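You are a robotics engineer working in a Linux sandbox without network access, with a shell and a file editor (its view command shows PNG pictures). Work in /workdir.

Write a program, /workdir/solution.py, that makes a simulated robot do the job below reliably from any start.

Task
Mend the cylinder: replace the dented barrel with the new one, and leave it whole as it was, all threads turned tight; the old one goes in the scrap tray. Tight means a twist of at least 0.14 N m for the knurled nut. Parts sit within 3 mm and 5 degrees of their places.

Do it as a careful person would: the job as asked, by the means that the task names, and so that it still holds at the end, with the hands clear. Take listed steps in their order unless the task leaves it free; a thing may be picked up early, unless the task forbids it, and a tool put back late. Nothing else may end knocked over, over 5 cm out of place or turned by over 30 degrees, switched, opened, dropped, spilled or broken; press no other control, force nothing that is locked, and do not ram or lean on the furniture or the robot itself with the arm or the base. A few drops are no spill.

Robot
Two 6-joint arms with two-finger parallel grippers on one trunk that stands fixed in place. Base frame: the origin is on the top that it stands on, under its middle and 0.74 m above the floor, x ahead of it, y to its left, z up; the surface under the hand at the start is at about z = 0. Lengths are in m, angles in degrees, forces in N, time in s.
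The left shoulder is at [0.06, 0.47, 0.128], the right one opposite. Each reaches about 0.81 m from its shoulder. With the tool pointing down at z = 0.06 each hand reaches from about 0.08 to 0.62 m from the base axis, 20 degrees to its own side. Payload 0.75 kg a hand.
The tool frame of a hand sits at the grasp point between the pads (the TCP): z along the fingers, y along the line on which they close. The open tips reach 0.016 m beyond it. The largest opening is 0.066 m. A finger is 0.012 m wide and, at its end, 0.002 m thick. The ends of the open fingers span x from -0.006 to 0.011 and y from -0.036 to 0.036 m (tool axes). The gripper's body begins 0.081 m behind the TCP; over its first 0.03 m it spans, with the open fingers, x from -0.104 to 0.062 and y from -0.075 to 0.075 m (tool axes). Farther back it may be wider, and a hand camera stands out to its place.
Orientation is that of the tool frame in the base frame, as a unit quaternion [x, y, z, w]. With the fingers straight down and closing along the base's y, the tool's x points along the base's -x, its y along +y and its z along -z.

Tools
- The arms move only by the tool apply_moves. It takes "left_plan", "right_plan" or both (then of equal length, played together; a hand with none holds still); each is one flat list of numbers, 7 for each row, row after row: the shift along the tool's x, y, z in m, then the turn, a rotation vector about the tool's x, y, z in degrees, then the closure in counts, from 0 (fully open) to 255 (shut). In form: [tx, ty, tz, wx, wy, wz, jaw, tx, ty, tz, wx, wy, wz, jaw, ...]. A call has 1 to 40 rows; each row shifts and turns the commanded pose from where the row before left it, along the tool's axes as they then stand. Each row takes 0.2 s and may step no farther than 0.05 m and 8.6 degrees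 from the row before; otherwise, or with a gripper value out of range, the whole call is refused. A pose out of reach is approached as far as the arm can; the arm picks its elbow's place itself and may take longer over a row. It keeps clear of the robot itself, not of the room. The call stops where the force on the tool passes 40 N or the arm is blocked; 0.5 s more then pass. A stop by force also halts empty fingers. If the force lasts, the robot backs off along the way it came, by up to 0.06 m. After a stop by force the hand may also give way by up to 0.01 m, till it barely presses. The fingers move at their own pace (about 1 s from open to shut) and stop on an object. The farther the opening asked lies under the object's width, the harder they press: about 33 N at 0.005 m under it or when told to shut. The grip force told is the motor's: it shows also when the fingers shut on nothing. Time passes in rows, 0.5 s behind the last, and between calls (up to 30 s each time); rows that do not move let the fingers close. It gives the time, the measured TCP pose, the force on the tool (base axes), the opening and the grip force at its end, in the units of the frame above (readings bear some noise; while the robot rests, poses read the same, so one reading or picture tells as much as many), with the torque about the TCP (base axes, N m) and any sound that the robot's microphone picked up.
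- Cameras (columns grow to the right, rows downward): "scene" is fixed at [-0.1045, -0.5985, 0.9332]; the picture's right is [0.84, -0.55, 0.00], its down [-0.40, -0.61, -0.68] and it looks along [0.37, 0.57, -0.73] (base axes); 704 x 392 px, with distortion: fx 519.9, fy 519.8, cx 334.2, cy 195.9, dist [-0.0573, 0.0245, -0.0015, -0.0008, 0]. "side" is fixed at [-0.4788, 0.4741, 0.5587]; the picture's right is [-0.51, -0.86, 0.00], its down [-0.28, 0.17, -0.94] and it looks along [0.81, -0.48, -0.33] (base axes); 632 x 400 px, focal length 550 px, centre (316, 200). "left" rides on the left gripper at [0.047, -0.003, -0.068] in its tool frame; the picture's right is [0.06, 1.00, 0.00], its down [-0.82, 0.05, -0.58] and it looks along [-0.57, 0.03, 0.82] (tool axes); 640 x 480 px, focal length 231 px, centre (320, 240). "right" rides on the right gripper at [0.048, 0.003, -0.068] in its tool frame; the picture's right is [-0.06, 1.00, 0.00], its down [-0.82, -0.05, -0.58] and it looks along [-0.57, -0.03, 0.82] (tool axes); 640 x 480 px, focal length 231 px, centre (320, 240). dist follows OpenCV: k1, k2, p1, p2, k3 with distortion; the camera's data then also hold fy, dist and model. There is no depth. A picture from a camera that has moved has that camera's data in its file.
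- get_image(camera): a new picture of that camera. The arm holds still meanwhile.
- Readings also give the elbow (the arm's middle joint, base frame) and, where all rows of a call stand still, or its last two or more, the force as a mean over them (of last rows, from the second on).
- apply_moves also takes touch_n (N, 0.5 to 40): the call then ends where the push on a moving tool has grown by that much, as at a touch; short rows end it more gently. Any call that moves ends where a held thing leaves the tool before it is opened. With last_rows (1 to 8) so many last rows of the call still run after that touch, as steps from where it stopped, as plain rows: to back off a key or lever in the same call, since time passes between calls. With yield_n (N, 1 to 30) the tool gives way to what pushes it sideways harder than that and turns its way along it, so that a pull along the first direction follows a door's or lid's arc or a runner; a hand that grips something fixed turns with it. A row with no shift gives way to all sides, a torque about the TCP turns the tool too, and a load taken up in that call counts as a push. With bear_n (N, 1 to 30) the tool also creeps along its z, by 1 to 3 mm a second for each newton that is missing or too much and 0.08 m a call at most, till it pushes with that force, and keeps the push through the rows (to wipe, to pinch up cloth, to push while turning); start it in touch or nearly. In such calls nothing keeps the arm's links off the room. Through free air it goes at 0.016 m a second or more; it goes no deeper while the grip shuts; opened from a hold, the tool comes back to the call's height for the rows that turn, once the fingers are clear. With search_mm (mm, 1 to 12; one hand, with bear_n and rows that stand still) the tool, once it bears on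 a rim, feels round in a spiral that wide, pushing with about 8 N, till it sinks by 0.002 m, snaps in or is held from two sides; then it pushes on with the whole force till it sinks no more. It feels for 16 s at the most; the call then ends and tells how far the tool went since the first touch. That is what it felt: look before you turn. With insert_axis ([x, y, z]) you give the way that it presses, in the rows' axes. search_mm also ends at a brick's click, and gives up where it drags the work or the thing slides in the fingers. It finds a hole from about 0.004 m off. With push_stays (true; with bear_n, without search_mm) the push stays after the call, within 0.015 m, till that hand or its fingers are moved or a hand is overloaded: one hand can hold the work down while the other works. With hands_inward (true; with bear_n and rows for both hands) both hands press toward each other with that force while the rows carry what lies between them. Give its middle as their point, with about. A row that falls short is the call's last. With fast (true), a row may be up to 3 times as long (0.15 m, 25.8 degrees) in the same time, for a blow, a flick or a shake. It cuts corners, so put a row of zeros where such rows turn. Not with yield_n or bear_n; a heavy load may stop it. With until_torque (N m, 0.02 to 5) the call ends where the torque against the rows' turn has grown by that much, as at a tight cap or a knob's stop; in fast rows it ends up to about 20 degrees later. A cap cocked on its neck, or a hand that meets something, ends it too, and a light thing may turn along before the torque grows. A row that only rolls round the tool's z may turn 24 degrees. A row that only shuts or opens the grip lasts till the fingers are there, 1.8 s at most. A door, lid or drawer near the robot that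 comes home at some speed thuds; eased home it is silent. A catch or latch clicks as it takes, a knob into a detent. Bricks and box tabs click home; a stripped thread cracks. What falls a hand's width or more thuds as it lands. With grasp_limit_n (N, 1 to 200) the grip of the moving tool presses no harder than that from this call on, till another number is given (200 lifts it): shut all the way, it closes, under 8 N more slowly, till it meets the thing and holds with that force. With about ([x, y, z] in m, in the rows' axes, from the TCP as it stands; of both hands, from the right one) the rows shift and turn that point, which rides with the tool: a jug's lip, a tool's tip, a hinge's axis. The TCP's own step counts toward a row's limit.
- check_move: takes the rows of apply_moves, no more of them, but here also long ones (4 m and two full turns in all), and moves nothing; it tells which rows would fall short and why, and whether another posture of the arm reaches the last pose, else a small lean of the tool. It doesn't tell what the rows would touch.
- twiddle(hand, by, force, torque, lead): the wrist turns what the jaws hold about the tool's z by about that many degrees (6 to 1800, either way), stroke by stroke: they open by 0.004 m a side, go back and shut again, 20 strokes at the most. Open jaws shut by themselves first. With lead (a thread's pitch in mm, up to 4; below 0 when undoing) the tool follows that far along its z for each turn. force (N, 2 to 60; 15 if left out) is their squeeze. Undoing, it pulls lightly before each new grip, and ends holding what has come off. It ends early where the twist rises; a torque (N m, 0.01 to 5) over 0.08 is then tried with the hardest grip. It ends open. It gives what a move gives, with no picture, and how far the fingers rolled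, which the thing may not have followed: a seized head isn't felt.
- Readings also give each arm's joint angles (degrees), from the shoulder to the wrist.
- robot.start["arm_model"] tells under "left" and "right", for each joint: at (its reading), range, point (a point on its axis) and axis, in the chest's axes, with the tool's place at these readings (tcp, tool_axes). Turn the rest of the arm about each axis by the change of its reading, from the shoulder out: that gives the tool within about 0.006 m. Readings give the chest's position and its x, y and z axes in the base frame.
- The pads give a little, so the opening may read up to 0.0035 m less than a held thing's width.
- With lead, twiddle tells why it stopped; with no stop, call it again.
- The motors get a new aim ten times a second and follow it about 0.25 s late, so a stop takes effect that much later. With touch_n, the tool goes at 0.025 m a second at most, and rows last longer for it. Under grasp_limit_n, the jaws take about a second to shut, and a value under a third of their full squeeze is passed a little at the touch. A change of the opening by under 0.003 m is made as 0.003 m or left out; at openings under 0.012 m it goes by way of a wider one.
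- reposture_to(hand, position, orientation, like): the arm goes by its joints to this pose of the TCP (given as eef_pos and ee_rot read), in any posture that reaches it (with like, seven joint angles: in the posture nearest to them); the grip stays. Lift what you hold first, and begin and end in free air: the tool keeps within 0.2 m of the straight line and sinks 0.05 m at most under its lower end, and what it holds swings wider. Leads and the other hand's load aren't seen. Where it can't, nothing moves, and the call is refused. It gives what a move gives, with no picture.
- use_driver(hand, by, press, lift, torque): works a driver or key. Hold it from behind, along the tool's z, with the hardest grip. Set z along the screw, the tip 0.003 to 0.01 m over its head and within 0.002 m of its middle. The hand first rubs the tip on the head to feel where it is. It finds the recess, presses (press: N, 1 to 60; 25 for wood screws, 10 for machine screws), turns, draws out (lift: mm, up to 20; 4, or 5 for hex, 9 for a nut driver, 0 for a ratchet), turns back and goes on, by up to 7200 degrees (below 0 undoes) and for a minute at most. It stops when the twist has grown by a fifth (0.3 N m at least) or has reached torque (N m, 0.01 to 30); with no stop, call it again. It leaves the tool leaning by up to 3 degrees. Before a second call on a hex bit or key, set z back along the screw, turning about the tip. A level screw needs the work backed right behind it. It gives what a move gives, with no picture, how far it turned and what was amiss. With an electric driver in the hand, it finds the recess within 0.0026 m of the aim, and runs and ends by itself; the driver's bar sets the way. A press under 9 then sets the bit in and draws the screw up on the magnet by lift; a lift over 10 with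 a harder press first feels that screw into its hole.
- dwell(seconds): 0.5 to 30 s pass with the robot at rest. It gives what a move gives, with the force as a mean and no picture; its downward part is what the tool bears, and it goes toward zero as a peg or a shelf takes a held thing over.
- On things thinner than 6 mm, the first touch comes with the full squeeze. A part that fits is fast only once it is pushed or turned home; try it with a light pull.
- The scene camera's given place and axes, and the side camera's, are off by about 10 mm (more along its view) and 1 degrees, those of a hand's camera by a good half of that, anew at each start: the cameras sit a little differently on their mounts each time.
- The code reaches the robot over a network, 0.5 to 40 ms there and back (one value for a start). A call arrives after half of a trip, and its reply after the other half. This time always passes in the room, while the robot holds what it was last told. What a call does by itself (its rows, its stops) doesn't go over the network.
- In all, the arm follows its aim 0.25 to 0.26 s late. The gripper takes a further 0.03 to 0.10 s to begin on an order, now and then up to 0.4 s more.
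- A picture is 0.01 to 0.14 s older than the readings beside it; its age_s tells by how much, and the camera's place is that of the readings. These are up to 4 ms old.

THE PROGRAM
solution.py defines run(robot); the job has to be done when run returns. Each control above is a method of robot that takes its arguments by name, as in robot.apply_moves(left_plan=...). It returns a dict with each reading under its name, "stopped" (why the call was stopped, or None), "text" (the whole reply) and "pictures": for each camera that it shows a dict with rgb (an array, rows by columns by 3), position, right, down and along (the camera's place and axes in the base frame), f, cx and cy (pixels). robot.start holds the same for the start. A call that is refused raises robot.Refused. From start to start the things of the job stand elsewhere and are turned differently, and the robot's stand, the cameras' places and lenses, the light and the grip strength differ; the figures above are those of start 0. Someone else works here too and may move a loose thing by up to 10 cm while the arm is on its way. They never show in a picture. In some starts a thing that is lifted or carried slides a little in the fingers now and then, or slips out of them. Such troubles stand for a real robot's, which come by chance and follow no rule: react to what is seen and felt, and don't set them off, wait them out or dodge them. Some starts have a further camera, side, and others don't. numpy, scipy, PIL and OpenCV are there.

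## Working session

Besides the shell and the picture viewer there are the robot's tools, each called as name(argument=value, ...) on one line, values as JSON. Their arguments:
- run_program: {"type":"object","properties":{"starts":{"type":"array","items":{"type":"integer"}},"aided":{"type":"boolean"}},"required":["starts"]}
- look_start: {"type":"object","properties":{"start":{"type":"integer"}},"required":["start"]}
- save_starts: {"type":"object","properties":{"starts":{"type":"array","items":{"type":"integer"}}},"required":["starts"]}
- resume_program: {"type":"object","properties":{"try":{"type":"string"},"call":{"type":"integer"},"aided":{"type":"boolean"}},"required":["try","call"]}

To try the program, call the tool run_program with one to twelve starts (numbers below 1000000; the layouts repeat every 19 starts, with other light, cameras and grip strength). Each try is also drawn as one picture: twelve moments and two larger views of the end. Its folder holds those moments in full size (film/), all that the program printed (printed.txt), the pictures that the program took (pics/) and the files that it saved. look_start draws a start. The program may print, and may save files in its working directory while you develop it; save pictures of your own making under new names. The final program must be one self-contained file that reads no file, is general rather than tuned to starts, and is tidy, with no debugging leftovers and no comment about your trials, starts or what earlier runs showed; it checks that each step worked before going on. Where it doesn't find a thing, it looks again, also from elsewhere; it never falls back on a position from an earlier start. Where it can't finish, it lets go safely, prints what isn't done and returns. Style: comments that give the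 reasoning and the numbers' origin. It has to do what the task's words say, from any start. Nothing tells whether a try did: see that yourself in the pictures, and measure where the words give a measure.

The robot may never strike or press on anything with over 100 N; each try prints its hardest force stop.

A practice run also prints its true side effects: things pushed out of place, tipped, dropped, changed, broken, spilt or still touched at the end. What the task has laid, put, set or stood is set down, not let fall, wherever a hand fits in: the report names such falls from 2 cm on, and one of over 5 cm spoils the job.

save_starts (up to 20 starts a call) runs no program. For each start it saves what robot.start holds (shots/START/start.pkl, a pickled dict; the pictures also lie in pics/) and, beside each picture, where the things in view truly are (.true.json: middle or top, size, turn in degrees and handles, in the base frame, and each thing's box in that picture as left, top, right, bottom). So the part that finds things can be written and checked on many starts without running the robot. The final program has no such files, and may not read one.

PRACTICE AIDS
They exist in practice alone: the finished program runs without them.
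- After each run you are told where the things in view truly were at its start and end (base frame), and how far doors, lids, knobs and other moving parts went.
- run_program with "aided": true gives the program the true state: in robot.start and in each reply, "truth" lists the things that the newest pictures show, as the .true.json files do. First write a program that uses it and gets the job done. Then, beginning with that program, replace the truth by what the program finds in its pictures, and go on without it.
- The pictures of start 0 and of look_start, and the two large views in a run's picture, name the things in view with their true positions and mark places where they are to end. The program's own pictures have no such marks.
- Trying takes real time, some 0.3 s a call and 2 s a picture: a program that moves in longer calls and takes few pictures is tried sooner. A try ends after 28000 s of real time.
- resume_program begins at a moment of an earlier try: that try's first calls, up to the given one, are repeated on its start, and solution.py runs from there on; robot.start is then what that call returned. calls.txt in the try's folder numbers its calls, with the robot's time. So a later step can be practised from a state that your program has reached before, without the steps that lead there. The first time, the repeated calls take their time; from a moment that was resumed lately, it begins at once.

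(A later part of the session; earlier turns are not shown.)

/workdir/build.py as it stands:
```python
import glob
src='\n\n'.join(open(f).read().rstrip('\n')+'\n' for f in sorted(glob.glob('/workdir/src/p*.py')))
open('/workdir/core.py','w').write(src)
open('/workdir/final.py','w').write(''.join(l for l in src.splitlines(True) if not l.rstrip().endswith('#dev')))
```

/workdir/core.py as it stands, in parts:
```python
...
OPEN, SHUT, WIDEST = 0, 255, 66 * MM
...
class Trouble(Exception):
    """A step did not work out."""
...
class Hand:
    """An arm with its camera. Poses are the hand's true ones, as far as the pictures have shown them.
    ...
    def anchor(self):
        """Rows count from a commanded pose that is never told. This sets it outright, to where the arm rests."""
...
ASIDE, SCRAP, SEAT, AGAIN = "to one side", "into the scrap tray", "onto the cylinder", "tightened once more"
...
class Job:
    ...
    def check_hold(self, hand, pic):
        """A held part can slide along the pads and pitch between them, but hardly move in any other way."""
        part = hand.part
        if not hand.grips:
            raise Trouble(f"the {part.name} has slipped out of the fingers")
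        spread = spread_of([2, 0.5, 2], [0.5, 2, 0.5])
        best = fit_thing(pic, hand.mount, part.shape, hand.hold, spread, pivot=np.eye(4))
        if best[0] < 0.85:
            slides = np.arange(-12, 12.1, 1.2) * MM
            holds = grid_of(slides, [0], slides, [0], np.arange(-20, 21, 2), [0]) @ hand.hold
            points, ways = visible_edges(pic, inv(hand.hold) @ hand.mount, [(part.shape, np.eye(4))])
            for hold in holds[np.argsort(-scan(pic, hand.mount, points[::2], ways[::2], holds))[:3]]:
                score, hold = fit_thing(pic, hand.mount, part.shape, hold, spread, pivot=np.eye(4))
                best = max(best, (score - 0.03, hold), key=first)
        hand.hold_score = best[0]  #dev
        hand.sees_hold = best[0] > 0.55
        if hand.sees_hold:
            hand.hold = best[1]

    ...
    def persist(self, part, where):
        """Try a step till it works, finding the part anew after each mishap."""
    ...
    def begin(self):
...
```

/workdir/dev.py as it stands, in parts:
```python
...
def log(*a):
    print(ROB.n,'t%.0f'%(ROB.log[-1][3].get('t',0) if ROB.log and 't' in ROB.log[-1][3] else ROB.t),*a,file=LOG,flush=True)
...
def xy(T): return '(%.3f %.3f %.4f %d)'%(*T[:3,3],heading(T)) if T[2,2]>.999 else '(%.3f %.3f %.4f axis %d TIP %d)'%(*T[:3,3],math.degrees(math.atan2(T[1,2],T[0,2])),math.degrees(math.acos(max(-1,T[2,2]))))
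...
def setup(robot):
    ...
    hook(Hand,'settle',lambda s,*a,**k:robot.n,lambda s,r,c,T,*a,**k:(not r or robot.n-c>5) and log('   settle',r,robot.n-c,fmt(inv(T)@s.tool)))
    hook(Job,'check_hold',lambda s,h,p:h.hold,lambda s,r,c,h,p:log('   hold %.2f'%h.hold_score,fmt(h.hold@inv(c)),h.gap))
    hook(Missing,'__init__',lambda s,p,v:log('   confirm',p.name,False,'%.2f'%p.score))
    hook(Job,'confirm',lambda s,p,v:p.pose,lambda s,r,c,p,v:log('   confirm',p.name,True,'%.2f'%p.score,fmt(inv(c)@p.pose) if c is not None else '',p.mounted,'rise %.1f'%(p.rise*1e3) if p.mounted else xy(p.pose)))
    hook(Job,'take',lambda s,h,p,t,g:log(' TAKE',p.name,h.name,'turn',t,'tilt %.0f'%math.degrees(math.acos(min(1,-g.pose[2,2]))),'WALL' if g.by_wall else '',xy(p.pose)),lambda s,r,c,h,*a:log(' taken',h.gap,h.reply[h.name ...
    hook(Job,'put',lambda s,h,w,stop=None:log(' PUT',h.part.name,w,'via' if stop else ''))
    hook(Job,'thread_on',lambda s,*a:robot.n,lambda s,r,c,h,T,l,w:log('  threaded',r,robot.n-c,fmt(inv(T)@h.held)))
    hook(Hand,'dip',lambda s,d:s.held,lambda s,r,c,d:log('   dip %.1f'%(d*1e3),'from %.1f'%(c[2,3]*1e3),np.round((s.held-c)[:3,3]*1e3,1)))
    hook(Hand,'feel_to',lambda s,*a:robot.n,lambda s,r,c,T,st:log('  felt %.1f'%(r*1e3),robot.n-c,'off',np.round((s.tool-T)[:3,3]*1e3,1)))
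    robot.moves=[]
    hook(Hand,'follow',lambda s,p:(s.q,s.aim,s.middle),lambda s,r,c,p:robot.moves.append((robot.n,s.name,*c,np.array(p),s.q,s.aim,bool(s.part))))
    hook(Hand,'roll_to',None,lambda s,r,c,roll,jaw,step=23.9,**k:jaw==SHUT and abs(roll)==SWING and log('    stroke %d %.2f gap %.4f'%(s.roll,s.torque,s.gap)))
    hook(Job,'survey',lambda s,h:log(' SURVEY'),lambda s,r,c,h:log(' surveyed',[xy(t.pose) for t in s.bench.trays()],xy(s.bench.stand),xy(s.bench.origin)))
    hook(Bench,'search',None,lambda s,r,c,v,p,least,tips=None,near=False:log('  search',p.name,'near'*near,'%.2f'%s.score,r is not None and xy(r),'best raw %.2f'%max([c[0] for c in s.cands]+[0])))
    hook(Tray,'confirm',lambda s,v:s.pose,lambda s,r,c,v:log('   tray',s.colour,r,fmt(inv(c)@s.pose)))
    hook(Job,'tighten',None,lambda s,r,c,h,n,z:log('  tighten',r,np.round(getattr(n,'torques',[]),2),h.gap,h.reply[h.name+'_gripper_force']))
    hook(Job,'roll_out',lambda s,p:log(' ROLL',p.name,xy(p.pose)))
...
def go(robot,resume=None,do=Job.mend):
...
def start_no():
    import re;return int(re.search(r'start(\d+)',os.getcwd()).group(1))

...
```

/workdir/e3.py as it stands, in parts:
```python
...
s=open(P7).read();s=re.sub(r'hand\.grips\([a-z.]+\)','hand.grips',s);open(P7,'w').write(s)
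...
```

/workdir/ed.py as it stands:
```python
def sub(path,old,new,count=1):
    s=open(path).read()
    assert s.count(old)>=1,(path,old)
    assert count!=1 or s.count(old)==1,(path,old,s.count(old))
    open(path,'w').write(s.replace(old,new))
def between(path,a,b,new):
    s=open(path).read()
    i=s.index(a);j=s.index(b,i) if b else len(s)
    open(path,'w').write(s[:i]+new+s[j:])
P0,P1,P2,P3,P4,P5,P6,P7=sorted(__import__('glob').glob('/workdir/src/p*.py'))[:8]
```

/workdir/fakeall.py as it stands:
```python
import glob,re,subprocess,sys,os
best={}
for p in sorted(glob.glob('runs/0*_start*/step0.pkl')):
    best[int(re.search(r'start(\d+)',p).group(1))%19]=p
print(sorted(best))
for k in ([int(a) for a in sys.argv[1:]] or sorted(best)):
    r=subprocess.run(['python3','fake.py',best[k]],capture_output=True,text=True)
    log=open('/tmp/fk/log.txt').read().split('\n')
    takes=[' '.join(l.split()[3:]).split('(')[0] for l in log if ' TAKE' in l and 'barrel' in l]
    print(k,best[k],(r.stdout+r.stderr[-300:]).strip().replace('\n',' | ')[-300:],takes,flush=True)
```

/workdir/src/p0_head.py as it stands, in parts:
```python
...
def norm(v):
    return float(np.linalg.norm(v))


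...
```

View /workdir/v/m.png

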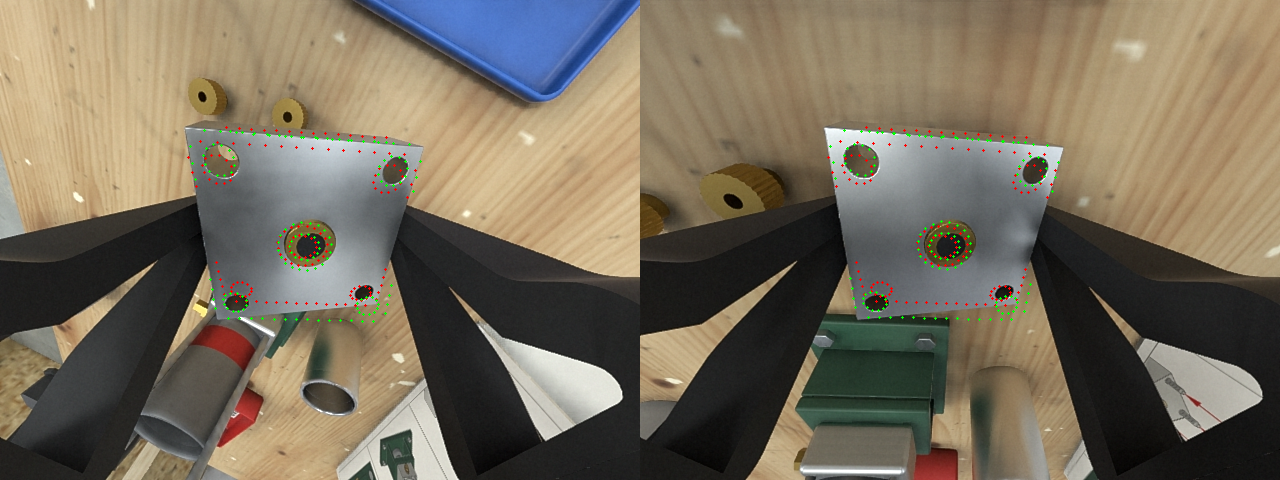

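```bash
cd /workdir; cat > e16.py <<'E'
from ed import *
sub(P7,'hand.sees_hold = best[0] > 0.55','hand.sees_hold = best[0] > 0.5')
E
PYTHONPATH=. python3 e16.py; python3 build.py; cat >> dev.py <<'E'

ARMED=[None]
def dist_drops():
    """the held part is let go once it has travelled ARMED[0] m"""
    call=Hand.call
    def call2(s,rows,aim,**k):
        if ARMED[0] is not None and s.part and s.jaw==SHUT:
            way=np.cumsum([norm(r[:3]) for r in rows])
            if way[-1]>ARMED[0]:
                n=int(np.searchsorted(way,ARMED[0]));ARMED[0]=None
                jaw=float(243*(1-min(s.gap+.006,.066)/.066))
                rows=[list(r) for r in rows[:n+1]]
                for r in rows[n:]: r[6]=jaw
                call(s,rows+[[0]*6+[jaw]]*2,aim);call(s,[[0]*6+[SHUT]]*2,aim);s.aim=s.q.copy();s.anchor()
                log(' DROP',s.part.name,xy(s.held))
                raise Trouble('injected slip')
            ARMED[0]-=way[-1]
        return call(s,rows,aim,**k)
    Hand.call=call2
def torture(job):
    r=np.random.default_rng(start_no());dist_drops();job.begin();b=job.bench
    for nut in b.nuts: job.persist(nut,ASIDE)
    for k in range(3):
        if k: job.persist(b.cover,SEAT)
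        ARMED[0]=r.uniform(.06,.18);print('cover drop at %.3f'%ARMED[0]);job.persist(b.cover,ASIDE);ARMED[0]=None
    for k in range(2):
        if k: job.persist(b.old,SEAT)
        ARMED[0]=r.uniform(.115,.17);print('old drop at %.3f'%ARMED[0]);job.persist(b.old,SCRAP);ARMED[0]=None
    ARMED[0]=r.uniform(.03,.15);print('new drop at %.3f'%ARMED[0]);job.persist(b.new,SEAT);ARMED[0]=None
    job.persist(b.cover,SEAT);print('DONE')
E
cat > solution.py <<'E'
import sys; sys.path.insert(0,'/workdir')
import dev
def run(robot):
    dev.go(robot,do=dev.torture)
E
cp solution.py /tmp/sol_torture.py; python3 fakeall.py 0 3 15
```

```text
[0, 1, 2, 3, 4, 5, 6, 7, 8, 9, 10, 11, 12, 13, 14, 15, 16, 17, 18]
0 runs/046_start304/step0.pkl h_for |     if hand.feel_to(tool, 6 * MM, slope) > 4 * MM: |        ~~~~~~~~~~~~^^^^^^^^^^^^^^^^^^^^^ |   File "/workdir/dev.py", line 15, in g |     if after: after(s,r,c,*a,**k) |               ~~~~~^^^^^^^^^^^^^^ | TypeError: setup.<locals>.<lambda>() takes 5 positional arguments but 6 were given []
3 runs/051_start326/step0.pkl h_for |     if hand.feel_to(tool, 6 * MM, slope) > 4 * MM: |        ~~~~~~~~~~~~^^^^^^^^^^^^^^^^^^^^^ |   File "/workdir/dev.py", line 15, in g |     if after: after(s,r,c,*a,**k) |               ~~~~~^^^^^^^^^^^^^^ | TypeError: setup.<locals>.<lambda>() takes 5 positional arguments but 6 were given []
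15 runs/051_start319/step0.pkl h_for |     if hand.feel_to(tool, 6 * MM, slope) > 4 * MM: |        ~~~~~~~~~~~~^^^^^^^^^^^^^^^^^^^^^ |   File "/workdir/dev.py", line 15, in g |     if after: after(s,r,c,*a,**k) |               ~~~~~^^^^^^^^^^^^^^ | TypeError: setup.<locals>.<lambda>() takes 5 positional arguments but 6 were given []
```

```bash
cd /workdir; sed -i "s/lambda s,r,c,T,st:log('  felt/lambda s,r,c,T,*a:log('  felt/" dev.py; python3 fakeall.py 0 3 15
```

```text
[0, 1, 2, 3, 4, 5, 6, 7, 8, 9, 10, 11, 12, 13, 14, 15, 16, 17, 18]
0 runs/046_start304/step0.pkl ~~~~~^^^^^^^^^^^^^^^^^^^^^^^^^^^^^^^^^^^^^^^^^^^^ |   File "/workdir/dev.py", line 14, in g |     r=f(s,*a,**k) |   File "/workdir/core.py", line 1809, in put |     if mounted and not hand.sees_hold: |                        ^^^^^^^^^^^^^^ | AttributeError: 'Hand' object has no attribute 'sees_hold' ['dented barrel right turn 90 tilt 35 ', 'new barrel left turn 0 tilt 0 ']
3 runs/051_start326/step0.pkl ~~~~~^^^^^^^^^^^^^^^^^^^^^^^^^^^^^^^^^^^^^^^^^^^^ |   File "/workdir/dev.py", line 14, in g |     r=f(s,*a,**k) |   File "/workdir/core.py", line 1809, in put |     if mounted and not hand.sees_hold: |                        ^^^^^^^^^^^^^^ | AttributeError: 'Hand' object has no attribute 'sees_hold' ['dented barrel left turn 180 tilt 45 ', 'new barrel left turn 213 tilt 6 WALL ', 'new barrel left turn 216 tilt 0 ']
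15 runs/051_start319/step0.pkl ~~~~~^^^^^^^^^^^^^^^^^^^^^^^^^^^^^^^^^^^^^^^^^^^^ |   File "/workdir/dev.py", line 14, in g |     r=f(s,*a,**k) |   File "/workdir/core.py", line 1809, in put |     if mounted and not hand.sees_hold: |                        ^^^^^^^^^^^^^^ | AttributeError: 'Hand' object has no attribute 'sees_hold' ['dented barrel left turn 270 tilt 0 ', 'new barrel left turn 297 tilt 6 ']
```

```bash
cd /workdir; grep -n "def migrate" -A14 dh.py
```

```text
23:def migrate(job):
24-    """give old checkpoints the present parts"""
25-    b=getattr(job,'bench',None)
26-    if b:
27-        b.awkward=getattr(b,'awkward',[])
28-        for p,n in zip(b.parts,Bench(b.stand).parts):
29-            keep={k:v for k,v in p.__dict__.items() if k in('pose','mounted','turn','seat')}
30-            p.__dict__.update(n.__dict__);p.__dict__.update(keep)
31-def load(path,robot):
32-    spy,obj=pickle.load(open(path,'rb')); spy._r=robot; spy.Refused=robot.Refused
33-    migrate(obj)
34-    return spy,obj
35-def things(tr,name): return [t for t in tr if t['name']==name]
36-def brief(r):
37-    keys=('left_','right_','chest','t:','left joints','right joints')
```

```bash
cd /workdir; sed -i 's/^    b=getattr(job,.bench.,None)/    for h in getattr(job,"hands",[]): h.sees_hold=True\n&/' dh.py; python3 fakeall.py 0 3 15
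```

```text
[0, 1, 2, 3, 4, 5, 6, 7, 8, 9, 10, 11, 12, 13, 14, 15, 16, 17, 18]
0 runs/046_start304/step0.pkl done 554 975.6000000000604 ['dented barrel right turn 90 tilt 35 ', 'new barrel left turn 0 tilt 0 ']
3 runs/051_start326/step0.pkl done 585 1026.700000000069 ['dented barrel left turn 180 tilt 45 ', 'new barrel left turn 213 tilt 6 WALL ', 'new barrel left turn 216 tilt 0 ']
15 runs/051_start319/step0.pkl done 552 977.0000000000613 ['dented barrel left turn 270 tilt 0 ', 'new barrel left turn 297 tilt 6 ']
```

run_program(starts=[400,401,402,403,404,405,406,407,408,409,410,411], aided=true)

```text
start 400: the program ran to its end; ended at 1055 s after 388 calls; force stops 0; side effects: none; picture: runs/052_start400/film.png
truly, at the start (base frame, m): new barrel middle [0.35, 0.018, 0.035], turned 38.0 degrees; end cover middle [0.235, 0.125, 0.149], turned -90.0 degrees; knurled nut middle [0.212, 0.148, 0.17], turned -90.0 degrees; knurled nut middle [0.258, 0.148, 0.17], turned -90.0 degrees; knurled nut middle [0.212, 0.102, 0.17], turned -90.0 degrees; knurled nut middle [0.258, 0.102, 0.17], turned -90.0 degrees; dented barrel middle [0.235, 0.125, 0.105], turned -90.0 degrees; scrap tray top [0.182, -0.144, 0.004], turned -91.0 degrees; leaflet middle [0.578, 0.113, 0.133], turned -74.0 degrees; blue parts tray middle [0.255, 0.445, 0.008], turned -90.0 degrees
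truly, at the end (base frame, m): new barrel middle [0.35, 0.018, 0.035], turned 38.0 degrees; end cover middle [0.148, 0.147, 0.014], turned -84.0 degrees; knurled nut middle [0.16, 0.297, 0.01], turned 105.0 degrees; knurled nut middle [0.284, 0.475, 0.014], turned 155.0 degrees; knurled nut middle [0.284, 0.413, 0.014], turned 133.0 degrees; knurled nut middle [0.145, 0.237, 0.01], turned 58.0 degrees; dented barrel middle [0.235, 0.125, 0.105], turned -90.0 degrees; scrap tray top [0.182, -0.144, 0.004], turned -91.0 degrees; leaflet middle [0.578, 0.113, 0.133], turned -74.0 degrees; scrap tray middle [0.182, -0.144, 0.018], turned -91.0 degrees; blue parts tray middle [0.255, 0.445, 0.008], turned -90.0 degrees
cover drop at 0.084
266 injected slip; looking again
278 no hand reaches the end cover; looking again
289 no hand reaches the end cover; looking again
300 no hand reaches the end cover; looking again
311 no hand reaches the end cover; looking again
322 no hand reaches the end cover; looking again
333 no hand reaches the end cover; looking again
344 no hand reaches the end cover; looking again
355 no hand reaches the end cover; looking again
366 no hand reaches the end cover; looking again
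377 no hand reaches the end cover; looking again
388 no hand reaches the end cover; looking again
FAIL 388 Trouble('gave up on the end cover') ['    r=f(s,*a,**k)', '  File "/workdir/core.py", line 2010, in persist']

start 401: the program ran to its end; ended at 1749 s after 1024 calls; force stops 1, the hardest at 40 N; side effects: none; picture: runs/052_start401/film.png
truly, at the start (base frame, m): new barrel middle [0.234, 0.165, 0.035], turned 92.0 degrees; end cover middle [0.235, 0.025, 0.149], turned -90.0 degrees; knurled nut middle [0.212, 0.048, 0.17], turned -90.0 degrees; knurled nut middle [0.258, 0.048, 0.17], turned -90.0 degrees; knurled nut middle [0.212, 0.002, 0.17], turned -90.0 degrees; knurled nut middle [0.258, 0.002, 0.17], turned -90.0 degrees; dented barrel middle [0.235, 0.025, 0.105], turned -90.0 degrees; scrap tray top [0.236, -0.212, 0.004], turned -100.0 degrees; scrap tray middle [0.236, -0.212, 0.018], turned -100.0 degrees; leaflet middle [0.577, 0.093, 0.133], turned -74.0 degrees; blue parts tray middle [0.255, 0.345, 0.008], turned -90.0 degrees
truly, at the end (base frame, m): new barrel middle [0.235, 0.024, 0.105], turned 87.0 degrees; end cover middle [0.235, 0.024, 0.149], turned -90.0 degrees; knurled nut middle [0.229, 0.376, 0.014], turned 159.0 degrees; knurled nut middle [0.283, 0.374, 0.014], turned 130.0 degrees; knurled nut middle [0.283, 0.313, 0.014], turned 129.0 degrees; knurled nut middle [0.225, 0.313, 0.014], turned 135.0 degrees; dented barrel middle [0.237, -0.229, 0.039], turned 166.0 degrees; scrap tray top [0.236, -0.228, 0.004], turned -97.0 degrees; scrap tray middle [0.236, -0.228, 0.018], turned -97.0 degrees; leaflet middle [0.577, 0.093, 0.133], turned -74.0 degrees; blue parts tray middle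 [0.256, 0.344, 0.008], turned -90.0 degrees
218 stopped in row 22 (left hand): the force on the tool passed its limit at 40 N (the readings are from after the stop); the commanded pose is now the measured one; looking again
cover drop at 0.143
311 injected slip; looking again
cover drop at 0.106
404 injected slip; looking again
cover drop at 0.067
517 injected slip; looking again
old drop at 0.162
593 injected slip; looking again
old drop at 0.165
710 injected slip; looking again
new drop at 0.101
823 the new barrel is not where it was; looking again
856 injected slip; looking again
DONE

start 402: the program ran to its end; ended at 1780 s after 529 calls; force stops 0; side effects: none; picture: runs/052_start402/film.png
truly, at the start (base frame, m): new barrel middle [0.149, 0.111, 0.035], turned -29.0 degrees; end cover middle [0.235, 0.125, 0.149], turned -90.0 degrees; knurled nut middle [0.212, 0.148, 0.17], turned -90.0 degrees; knurled nut middle [0.258, 0.148, 0.17], turned -90.0 degrees; knurled nut middle [0.212, 0.102, 0.17], turned -90.0 degrees; knurled nut middle [0.258, 0.102, 0.17], turned -90.0 degrees; dented barrel middle [0.235, 0.125, 0.105], turned -90.0 degrees; scrap tray top [0.237, -0.172, 0.004], turned -123.0 degrees; blue parts tray middle [0.255, 0.445, 0.008], turned -90.0 degrees; leaflet middle [0.524, 0.049, 0.133], turned -82.0 degrees; scrap tray middle [0.237, -0.172, 0.018], turned -123.0 degrees
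truly, at the end (base frame, m): new barrel middle [0.149, 0.111, 0.035], turned -29.0 degrees; end cover middle [0.246, 0.135, 0.174], turned -77.0 degrees; knurled nut middle [0.142, 0.276, 0.01], turned 85.0 degrees; knurled nut middle [0.285, 0.475, 0.014], turned 156.0 degrees; knurled nut middle [0.283, 0.412, 0.014], turned 133.0 degrees; knurled nut middle [0.188, 0.263, 0.01], turned 131.0 degrees; dented barrel middle [0.235, 0.125, 0.105], turned -90.0 degrees; scrap tray top [0.237, -0.172, 0.004], turned -123.0 degrees; scrap tray middle [0.237, -0.172, 0.018], turned -123.0 degrees; blue parts tray middle [0.255, 0.445, 0.008], turned -90.0 degrees; leaflet middle [0.524, 0.049, 0.133], turned -82.0 degrees
cover drop at 0.092
247 injected slip; looking again
270 the end cover is nowhere to be seen; looking again
329 the fingers did not close on the end cover; looking again
353 the end cover is nowhere to be seen; looking again
375 the end cover is nowhere to be seen; looking again
397 the end cover is nowhere to be seen; looking again
419 no hand reaches the end cover; looking again
441 the end cover is nowhere to be seen; looking again
463 the end cover is nowhere to be seen; looking again
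485 no hand reaches the end cover; looking again
507 the end cover is nowhere to be seen; looking again
529 the end cover is nowhere to be seen; looking again
FAIL 529 Trouble('gave up on the end cover') ['    r=f(s,*a,**k)', '  File "/workdir/core.py", line 2010, in persist']

start 403: the program ran to its end; ended at 1827 s after 550 calls; force stops 0; side effects: none; picture: runs/052_start403/film.png
truly, at the start (base frame, m): new barrel middle [0.29, 0.124, 0.035], turned -133.0 degrees; end cover middle [0.185, -0.025, 0.149], turned -90.0 degrees; knurled nut middle [0.162, -0.002, 0.17], turned -90.0 degrees; knurled nut middle [0.208, -0.002, 0.17], turned -90.0 degrees; knurled nut middle [0.162, -0.048, 0.17], turned -90.0 degrees; knurled nut middle [0.208, -0.048, 0.17], turned -90.0 degrees; dented barrel middle [0.185, -0.025, 0.105], turned -90.0 degrees; scrap tray top [0.089, -0.203, 0.004], turned -96.0 degrees; leaflet middle [0.484, -0.139, 0.133], turned -88.0 degrees; scrap tray middle [0.089, -0.203, 0.018], turned -96.0 degrees; blue parts tray middle [0.205, 0.295, 0.008], turned -90.0 degrees
truly, at the end (base frame, m): new barrel middle [0.29, 0.124, 0.035], turned -133.0 degrees; end cover middle [0.183, -0.03, 0.17], turned -67.0 degrees; knurled nut middle [0.264, -0.15, 0.01], turned -11.0 degrees; knurled nut middle [0.217, -0.26, 0.01], turned 44.0 degrees; knurled nut middle [0.241, -0.195, 0.01], turned 20.0 degrees; knurled nut middle [0.215, -0.308, 0.01], turned 95.0 degrees; dented barrel middle [0.185, -0.026, 0.105], turned -90.0 degrees; scrap tray top [0.089, -0.203, 0.004], turned -96.0 degrees; leaflet middle [0.484, -0.139, 0.133], turned -88.0 degrees; blue parts tray middle [0.205, 0.295, 0.008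], turned -90.0 degrees; scrap tray middle [0.089, -0.203, 0.018], turned -96.0 degrees
cover drop at 0.081
278 injected slip; looking again
300 no hand reaches the end cover; looking again
322 the end cover is nowhere to be seen; looking again
363 the fingers did not close on the end cover; looking again
387 no hand reaches the end cover; looking again
409 the end cover is nowhere to be seen; looking again
434 no hand reaches the end cover; looking again
458 no hand reaches the end cover; looking again
480 no hand reaches the end cover; looking again
502 no hand reaches the end cover; looking again
526 no hand reaches the end cover; looking again
550 the end cover is nowhere to be seen; looking again
FAIL 550 Trouble('gave up on the end cover') ['    r=f(s,*a,**k)', '  File "/workdir/core.py", line 2010, in persist']

start 404: the program ran to its end; ended at 1708 s after 950 calls; force stops 0; side effects: cyl cover was dropped, not set down; picture: runs/052_start404/film.png
truly, at the start (base frame, m): new barrel middle [0.374, 0.068, 0.035], turned 3.0 degrees; end cover middle [0.235, 0.125, 0.149], turned -90.0 degrees; knurled nut middle [0.212, 0.148, 0.17], turned -90.0 degrees; knurled nut middle [0.258, 0.148, 0.17], turned -90.0 degrees; knurled nut middle [0.212, 0.102, 0.17], turned -90.0 degrees; knurled nut middle [0.258, 0.102, 0.17], turned -90.0 degrees; dented barrel middle [0.235, 0.125, 0.105], turned -90.0 degrees; scrap tray top [0.139, -0.159, 0.004], turned -87.0 degrees; blue parts tray middle [0.255, 0.445, 0.008], turned -90.0 degrees; leaflet middle [0.587, 0.13, 0.133], turned -91.0 degrees
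truly, at the end (base frame, m): new barrel middle [0.235, 0.125, 0.105], turned -40.0 degrees; end cover middle [0.235, 0.125, 0.149], turned 90.0 degrees; knurled nut middle [0.157, 0.297, 0.01], turned 90.0 degrees; knurled nut middle [0.288, 0.499, 0.014], turned 144.0 degrees; knurled nut middle [0.294, 0.459, 0.015], turned 157.0 degrees; knurled nut middle [0.137, 0.232, 0.01], turned 70.0 degrees; dented barrel middle [0.138, -0.157, 0.039], turned -15.0 degrees; scrap tray top [0.139, -0.159, 0.004], turned -87.0 degrees; scrap tray middle [0.139, -0.159, 0.018], turned -87.0 degrees; leaflet middle [0.587, 0.13, 0.133], turned -91.0 degrees; blue parts tray middle [0.262, 0.492, 0.008], turned -94.0 degrees
cover drop at 0.096
276 injected slip; looking again
327 the end cover is not where it was; looking again
cover drop at 0.114
430 injected slip; looking again
cover drop at 0.097
577 injected slip; looking again
old drop at 0.146
643 stopped in row 15 (left hand): the held thing left the tool; the commanded pose is now the measured one; looking again
677 injected slip; looking again
old drop at 0.137
795 injected slip; looking again
new drop at 0.075
863 injected slip; looking again
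DONE

start 405: the program ran to its end; ended at 1993 s after 1025 calls; force stops 0; side effects: cyl cover was dropped, not set down; picture: runs/052_start405/film.png
truly, at the start (base frame, m): new barrel middle [0.045, 0.178, 0.035], turned -60.0 degrees; end cover middle [0.235, 0.125, 0.149], turned -90.0 degrees; knurled nut middle [0.212, 0.148, 0.17], turned -90.0 degrees; knurled nut middle [0.258, 0.148, 0.17], turned -90.0 degrees; knurled nut middle [0.212, 0.102, 0.17], turned -90.0 degrees; knurled nut middle [0.258, 0.102, 0.17], turned -90.0 degrees; dented barrel middle [0.235, 0.125, 0.105], turned -90.0 degrees; scrap tray top [0.174, -0.162, 0.004], turned -94.0 degrees; blue parts tray middle [0.255, 0.445, 0.008], turned -90.0 degrees; leaflet middle [0.503, 0.181, 0.133], turned -107.0 degrees
truly, at the end (base frame, m): new barrel middle [0.235, 0.125, 0.105], turned -64.0 degrees; end cover middle [0.234, 0.125, 0.149], turned 0.0 degrees; knurled nut middle [0.139, 0.276, 0.01], turned 94.0 degrees; knurled nut middle [0.284, 0.477, 0.014], turned 152.0 degrees; knurled nut middle [0.283, 0.413, 0.014], turned 138.0 degrees; knurled nut middle [0.198, 0.289, 0.01], turned 125.0 degrees; dented barrel middle [0.174, -0.161, 0.039], turned 132.0 degrees; scrap tray top [0.174, -0.162, 0.004], turned -94.0 degrees; leaflet middle [0.504, 0.181, 0.133], turned -107.0 degrees; scrap tray middle [0.174, -0.162, 0.018], turned -94.0 degrees; blue parts tray middle [0.256, 0.447, 0.008], turned -89.0 degrees
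cover drop at 0.167
285 injected slip; looking again
cover drop at 0.085
465 injected slip; looking again
516 the end cover is not where it was; looking again
533 the end cover is not where it was; looking again
557 no hand reaches the end cover; looking again
cover drop at 0.144
671 injected slip; looking again
old drop at 0.163
740 injected slip; looking again
old drop at 0.148
862 injected slip; looking again
new drop at 0.088
932 injected slip; looking again
DONE

start 406: the program ran to its end; ended at 1775 s after 992 calls; force stops 0; side effects: none; picture: runs/052_start406/film.png
truly, at the start (base frame, m): new barrel middle [0.133, 0.096, 0.035], turned 112.0 degrees; end cover middle [0.235, 0.025, 0.149], turned -90.0 degrees; knurled nut middle [0.212, 0.048, 0.17], turned -90.0 degrees; knurled nut middle [0.258, 0.048, 0.17], turned -90.0 degrees; knurled nut middle [0.212, 0.002, 0.17], turned -90.0 degrees; knurled nut middle [0.258, 0.002, 0.17], turned -90.0 degrees; dented barrel middle [0.235, 0.025, 0.105], turned -90.0 degrees; scrap tray top [0.25, -0.25, 0.004], turned -77.0 degrees; scrap tray middle [0.25, -0.25, 0.018], turned -77.0 degrees; blue parts tray middle [0.255, 0.345, 0.008], turned -90.0 degrees; leaflet middle [0.595, 0.106, 0.133], turned -99.0 degrees
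truly, at the end (base frame, m): new barrel middle [0.235, 0.024, 0.105], turned 123.0 degrees; end cover middle [0.236, 0.024, 0.149], turned -90.0 degrees; knurled nut middle [0.284, 0.376, 0.014], turned 130.0 degrees; knurled nut middle [0.228, 0.374, 0.014], turned 131.0 degrees; knurled nut middle [0.282, 0.313, 0.014], turned 133.0 degrees; knurled nut middle [0.23, 0.312, 0.014], turned 138.0 degrees; dented barrel middle [0.25, -0.248, 0.039], turned -95.0 degrees; scrap tray top [0.251, -0.252, 0.004], turned -77.0 degrees; scrap tray middle [0.251, -0.252, 0.018], turned -77.0 degrees; blue parts tray middle [0.256, 0.345, 0.008], turned -90.0 degrees; leaflet middle [0.595, 0.106, 0.133], turned -99.0 degrees
cover drop at 0.069
288 injected slip; looking again
350 stopped in row 5 (left hand): the held thing left the tool; the commanded pose is now the measured one; looking again
cover drop at 0.069
421 injected slip; looking again
cover drop at 0.178
529 injected slip; looking again
old drop at 0.142
610 injected slip; looking again
644 stopped in row 19 (right hand): the held thing left the tool; the commanded pose is now the measured one; looking again
old drop at 0.169
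768 injected slip; looking again
822 the dented barrel is not where it was; looking again
new drop at 0.117
894 injected slip; looking again
DONE

start 407: the program ran to its end; ended at 1742 s after 507 calls; force stops 0; side effects: none; picture: runs/052_start407/film.png
truly, at the start (base frame, m): new barrel middle [0.176, 0.126, 0.035], turned 127.0 degrees; end cover middle [0.185, -0.025, 0.149], turned -90.0 degrees; knurled nut middle [0.162, -0.002, 0.17], turned -90.0 degrees; knurled nut middle [0.208, -0.002, 0.17], turned -90.0 degrees; knurled nut middle [0.162, -0.048, 0.17], turned -90.0 degrees; knurled nut middle [0.208, -0.048, 0.17], turned -90.0 degrees; dented barrel middle [0.185, -0.025, 0.105], turned -90.0 degrees; scrap tray top [0.23, -0.218, 0.004], turned -111.0 degrees; leaflet middle [0.479, -0.15, 0.133], turned -88.0 degrees; scrap tray middle [0.23, -0.218, 0.018], turned -111.0 degrees; blue parts tray middle [0.205, 0.295, 0.008], turned -90.0 degrees
truly, at the end (base frame, m): new barrel middle [0.176, 0.126, 0.035], turned 127.0 degrees; end cover middle [-0.119, -0.273, 0.014], turned -24.0 degrees; knurled nut middle [0.294, -0.379, 0.01], turned -26.0 degrees; knurled nut middle [0.318, -0.095, 0.01], turned 75.0 degrees; knurled nut middle [0.209, -0.367, 0.01], turned 68.0 degrees; knurled nut middle [0.24, -0.432, 0.01], turned 38.0 degrees; dented barrel middle [0.185, -0.025, 0.105], turned -90.0 degrees; scrap tray top [0.23, -0.218, 0.004], turned -111.0 degrees; blue parts tray middle [0.205, 0.295, 0.008], turned -90.0 degrees; scrap tray middle [0.23, -0.218, 0.018], turned -111.0 degrees; leaflet middle [0.479, -0.15, 0.133], turned -88.0 degrees
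cover drop at 0.079
264 injected slip; looking again
287 no hand reaches the end cover; looking again
309 no hand reaches the end cover; looking again
331 no hand reaches the end cover; looking again
353 no hand reaches the end cover; looking again
375 no hand reaches the end cover; looking again
397 no hand reaches the end cover; looking again
419 no hand reaches the end cover; looking again
441 no hand reaches the end cover; looking again
463 no hand reaches the end cover; looking again
485 no hand reaches the end cover; looking again
507 no hand reaches the end cover; looking again
FAIL 507 Trouble('gave up on the end cover') ['    r=f(s,*a,**k)', '  File "/workdir/core.py", line 2010, in persist']

start 408: the program ran to its end; ended at 1912 s after 610 calls; force stops 0; side effects: cyl cover on the floor; picture: runs/052_start408/film.png
truly, at the start (base frame, m): new barrel middle [0.322, 0.047, 0.035], turned -112.0 degrees; end cover middle [0.235, 0.125, 0.149], turned -90.0 degrees; knurled nut middle [0.212, 0.148, 0.17], turned -90.0 degrees; knurled nut middle [0.258, 0.148, 0.17], turned -90.0 degrees; knurled nut middle [0.212, 0.102, 0.17], turned -90.0 degrees; knurled nut middle [0.258, 0.102, 0.17], turned -90.0 degrees; dented barrel middle [0.235, 0.125, 0.105], turned -90.0 degrees; scrap tray top [0.162, -0.163, 0.004], turned -82.0 degrees; leaflet middle [0.504, 0.21, 0.133], turned -88.0 degrees; blue parts tray middle [0.255, 0.445, 0.008], turned -90.0 degrees
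truly, at the end (base frame, m): new barrel middle [0.322, 0.047, 0.035], turned -112.0 degrees; end cover middle [-0.561, -0.183, -0.726], turned -55.0 degrees; knurled nut middle [0.138, 0.275, 0.01], turned 82.0 degrees; knurled nut middle [0.283, 0.475, 0.014], turned 151.0 degrees; knurled nut middle [0.284, 0.411, 0.014], turned 139.0 degrees; knurled nut middle [0.184, 0.262, 0.01], turned 127.0 degrees; dented barrel middle [0.235, 0.126, 0.105], turned -90.0 degrees; scrap tray top [0.162, -0.163, 0.004], turned -82.0 degrees; blue parts tray middle [0.256, 0.445, 0.008], turned -90.0 degrees; scrap tray middle [0.162, -0.163, 0.018], turned -82.0 degrees; leaflet middle [0.504, 0.21, 0.133], turned -88.0 degrees
cover drop at 0.132
259 injected slip; looking again
cover drop at 0.086
358 injected slip; looking again
381 the end cover is nowhere to be seen; looking again
403 the end cover is nowhere to be seen; looking again
425 no hand reaches the end cover; looking again
447 no hand reaches the end cover; looking again
469 the end cover is nowhere to be seen; looking again
498 the end cover is not where it was; looking again
522 the end cover is nowhere to be seen; looking again
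544 the end cover is nowhere to be seen; looking again
566 the end cover is nowhere to be seen; looking again
588 no hand reaches the end cover; looking again
610 no hand reaches the end cover; looking again
FAIL 610 Trouble('gave up on the end cover') ['    r=f(s,*a,**k)', '  File "/workdir/core.py", line 2010, in persist']

start 409: the program ran to its end; ended at 1772 s after 526 calls; force stops 0; side effects: none; picture: runs/052_start409/film.png
truly, at the start (base frame, m): new barrel middle [0.327, 0.123, 0.035], turned -169.0 degrees; end cover middle [0.235, 0.025, 0.149], turned -90.0 degrees; knurled nut middle [0.212, 0.048, 0.17], turned -90.0 degrees; knurled nut middle [0.258, 0.048, 0.17], turned -90.0 degrees; knurled nut middle [0.212, 0.002, 0.17], turned -90.0 degrees; knurled nut middle [0.258, 0.002, 0.17], turned -90.0 degrees; dented barrel middle [0.235, 0.025, 0.105], turned -90.0 degrees; scrap tray top [0.154, -0.158, 0.004], turned -110.0 degrees; scrap tray middle [0.154, -0.158, 0.018], turned -110.0 degrees; leaflet middle [0.589, 0.135, 0.133], turned -91.0 degrees; blue parts tray middle [0.255, 0.345, 0.008], turned -90.0 degrees
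truly, at the end (base frame, m): new barrel middle [0.327, 0.123, 0.035], turned -169.0 degrees; end cover middle [0.225, 0.037, 0.174], turned -98.0 degrees; knurled nut middle [0.282, 0.374, 0.014], turned 129.0 degrees; knurled nut middle [0.228, 0.374, 0.014], turned 128.0 degrees; knurled nut middle [0.279, 0.311, 0.014], turned 126.0 degrees; knurled nut middle [0.229, 0.312, 0.014], turned 125.0 degrees; dented barrel middle [0.235, 0.025, 0.105], turned -90.0 degrees; scrap tray top [0.154, -0.158, 0.004], turned -110.0 degrees; scrap tray middle [0.154, -0.158, 0.018], turned -110.0 degrees; blue parts tray middle [0.257, 0.344, 0.008], turned -90.0 degrees
cover drop at 0.097
283 injected slip; looking again
306 the end cover is nowhere to be seen; looking again
328 the end cover is nowhere to be seen; looking again
350 the end cover is nowhere to be seen; looking again
372 the end cover is nowhere to be seen; looking again
394 the end cover is nowhere to be seen; looking again
416 the end cover is nowhere to be seen; looking again
438 the end cover is nowhere to be seen; looking again
460 the end cover is nowhere to be seen; looking again
482 the end cover is nowhere to be seen; looking again
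504 the end cover is nowhere to be seen; looking again
526 the end cover is nowhere to be seen; looking again
FAIL 526 Trouble('gave up on the end cover') ['    r=f(s,*a,**k)', '  File "/workdir/core.py", line 2010, in persist']

start 410: the program ran to its end; ended at 1786 s after 781 calls; force stops 0; side effects: cyl cover was dropped, not set down; picture: runs/052_start410/film.png
truly, at the start (base frame, m): new barrel middle [0.33, 0.116, 0.035], turned -7.0 degrees; end cover middle [0.235, 0.025, 0.149], turned -90.0 degrees; knurled nut middle [0.212, 0.048, 0.17], turned -90.0 degrees; knurled nut middle [0.258, 0.048, 0.17], turned -90.0 degrees; knurled nut middle [0.212, 0.002, 0.17], turned -90.0 degrees; knurled nut middle [0.258, 0.002, 0.17], turned -90.0 degrees; dented barrel middle [0.235, 0.025, 0.105], turned -90.0 degrees; scrap tray top [0.275, -0.236, 0.004], turned -59.0 degrees; scrap tray middle [0.275, -0.236, 0.018], turned -59.0 degrees; leaflet middle [0.556, 0.068, 0.133], turned -89.0 degrees; blue parts tray middle [0.255, 0.345, 0.008], turned -90.0 degrees
truly, at the end (base frame, m): new barrel middle [0.33, 0.116, 0.035], turned -7.0 degrees; end cover middle [0.325, 0.499, 0.014], turned 90.0 degrees; knurled nut middle [0.282, 0.376, 0.014], turned 135.0 degrees; knurled nut middle [0.283, 0.314, 0.014], turned 121.0 degrees; knurled nut middle [0.23, 0.414, 0.014], turned 127.0 degrees; knurled nut middle [0.237, 0.383, 0.015], turned -139.0 degrees; dented barrel middle [0.235, 0.037, 0.182], turned -97.0 degrees; scrap tray top [0.275, -0.236, 0.004], turned -59.0 degrees; leaflet middle [0.556, 0.068, 0.133], turned -89.0 degrees; blue parts tray middle [0.254, 0.347, 0.008], turned -90.0 degrees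; scrap tray middle [0.275, -0.236, 0.018], turned -59.0 degrees
cover drop at 0.115
272 injected slip; looking again
cover drop at 0.165
380 injected slip; looking again
cover drop at 0.163
516 injected slip; looking again
old drop at 0.140
627 injected slip; looking again
649 no hand reaches the dented barrel; looking again
660 no hand reaches the dented barrel; looking again
671 no hand reaches the dented barrel; looking again
693 no hand reaches the dented barrel; looking again
715 no hand reaches the dented barrel; looking again
726 no hand reaches the dented barrel; looking again
737 no hand reaches the dented barrel; looking again
748 no hand reaches the dented barrel; looking again
759 no hand reaches the dented barrel; looking again
770 no hand reaches the dented barrel; looking again
781 no hand reaches the dented barrel; looking again
FAIL 781 Trouble('gave up on the dented barrel') ['    r=f(s,*a,**k)', '  File "/workdir/core.py", line 2010, in persist']

start 411: the program ran to its end; ended at 1923 s after 1059 calls; force stops 0; side effects: none; picture: runs/052_start411/film.png
truly, at the start (base frame, m): new barrel middle [0.333, 0.11, 0.035], turned -66.0 degrees; end cover middle [0.235, 0.125, 0.149], turned -90.0 degrees; knurled nut middle [0.212, 0.148, 0.17], turned -90.0 degrees; knurled nut middle [0.258, 0.148, 0.17], turned -90.0 degrees; knurled nut middle [0.212, 0.102, 0.17], turned -90.0 degrees; knurled nut middle [0.258, 0.102, 0.17], turned -90.0 degrees; dented barrel middle [0.235, 0.125, 0.105], turned -90.0 degrees; scrap tray top [0.225, -0.17, 0.004], turned -97.0 degrees; blue parts tray middle [0.255, 0.445, 0.008], turned -90.0 degrees; leaflet middle [0.552, 0.024, 0.133], turned -80.0 degrees; scrap tray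 middle [0.225, -0.17, 0.018], turned -97.0 degrees
truly, at the end (base frame, m): new barrel middle [0.235, 0.125, 0.105], turned -114.0 degrees; end cover middle [0.235, 0.125, 0.149], turned -90.0 degrees; knurled nut middle [0.156, 0.296, 0.01], turned 98.0 degrees; knurled nut middle [0.283, 0.476, 0.014], turned 151.0 degrees; knurled nut middle [0.285, 0.411, 0.014], turned 140.0 degrees; knurled nut middle [0.139, 0.23, 0.01], turned 64.0 degrees; dented barrel middle [0.225, -0.185, 0.039], turned 31.0 degrees; scrap tray top [0.223, -0.186, 0.004], turned -97.0 degrees; leaflet middle [0.554, 0.024, 0.133], turned -81.0 degrees; scrap tray middle [0.223, -0.186, 0.018], turned -97.0 degrees; blue parts tray middle [0.257, 0.445, 0.008], turned -90.0 degrees
cover drop at 0.074
278 injected slip; looking again
306 the end cover does not go to one side; looking again
335 the end cover does not go to one side; looking again
cover drop at 0.168
430 injected slip; looking again
cover drop at 0.180
527 injected slip; looking again
old drop at 0.156
594 injected slip; looking again
old drop at 0.164
784 injected slip; looking again
799 the dented barrel is not where it was; looking again
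new drop at 0.080
860 injected slip; looking again
900 stopped in row 5 (left hand): the held thing left the tool; the commanded pose is now the measured one; looking again
DONE
```

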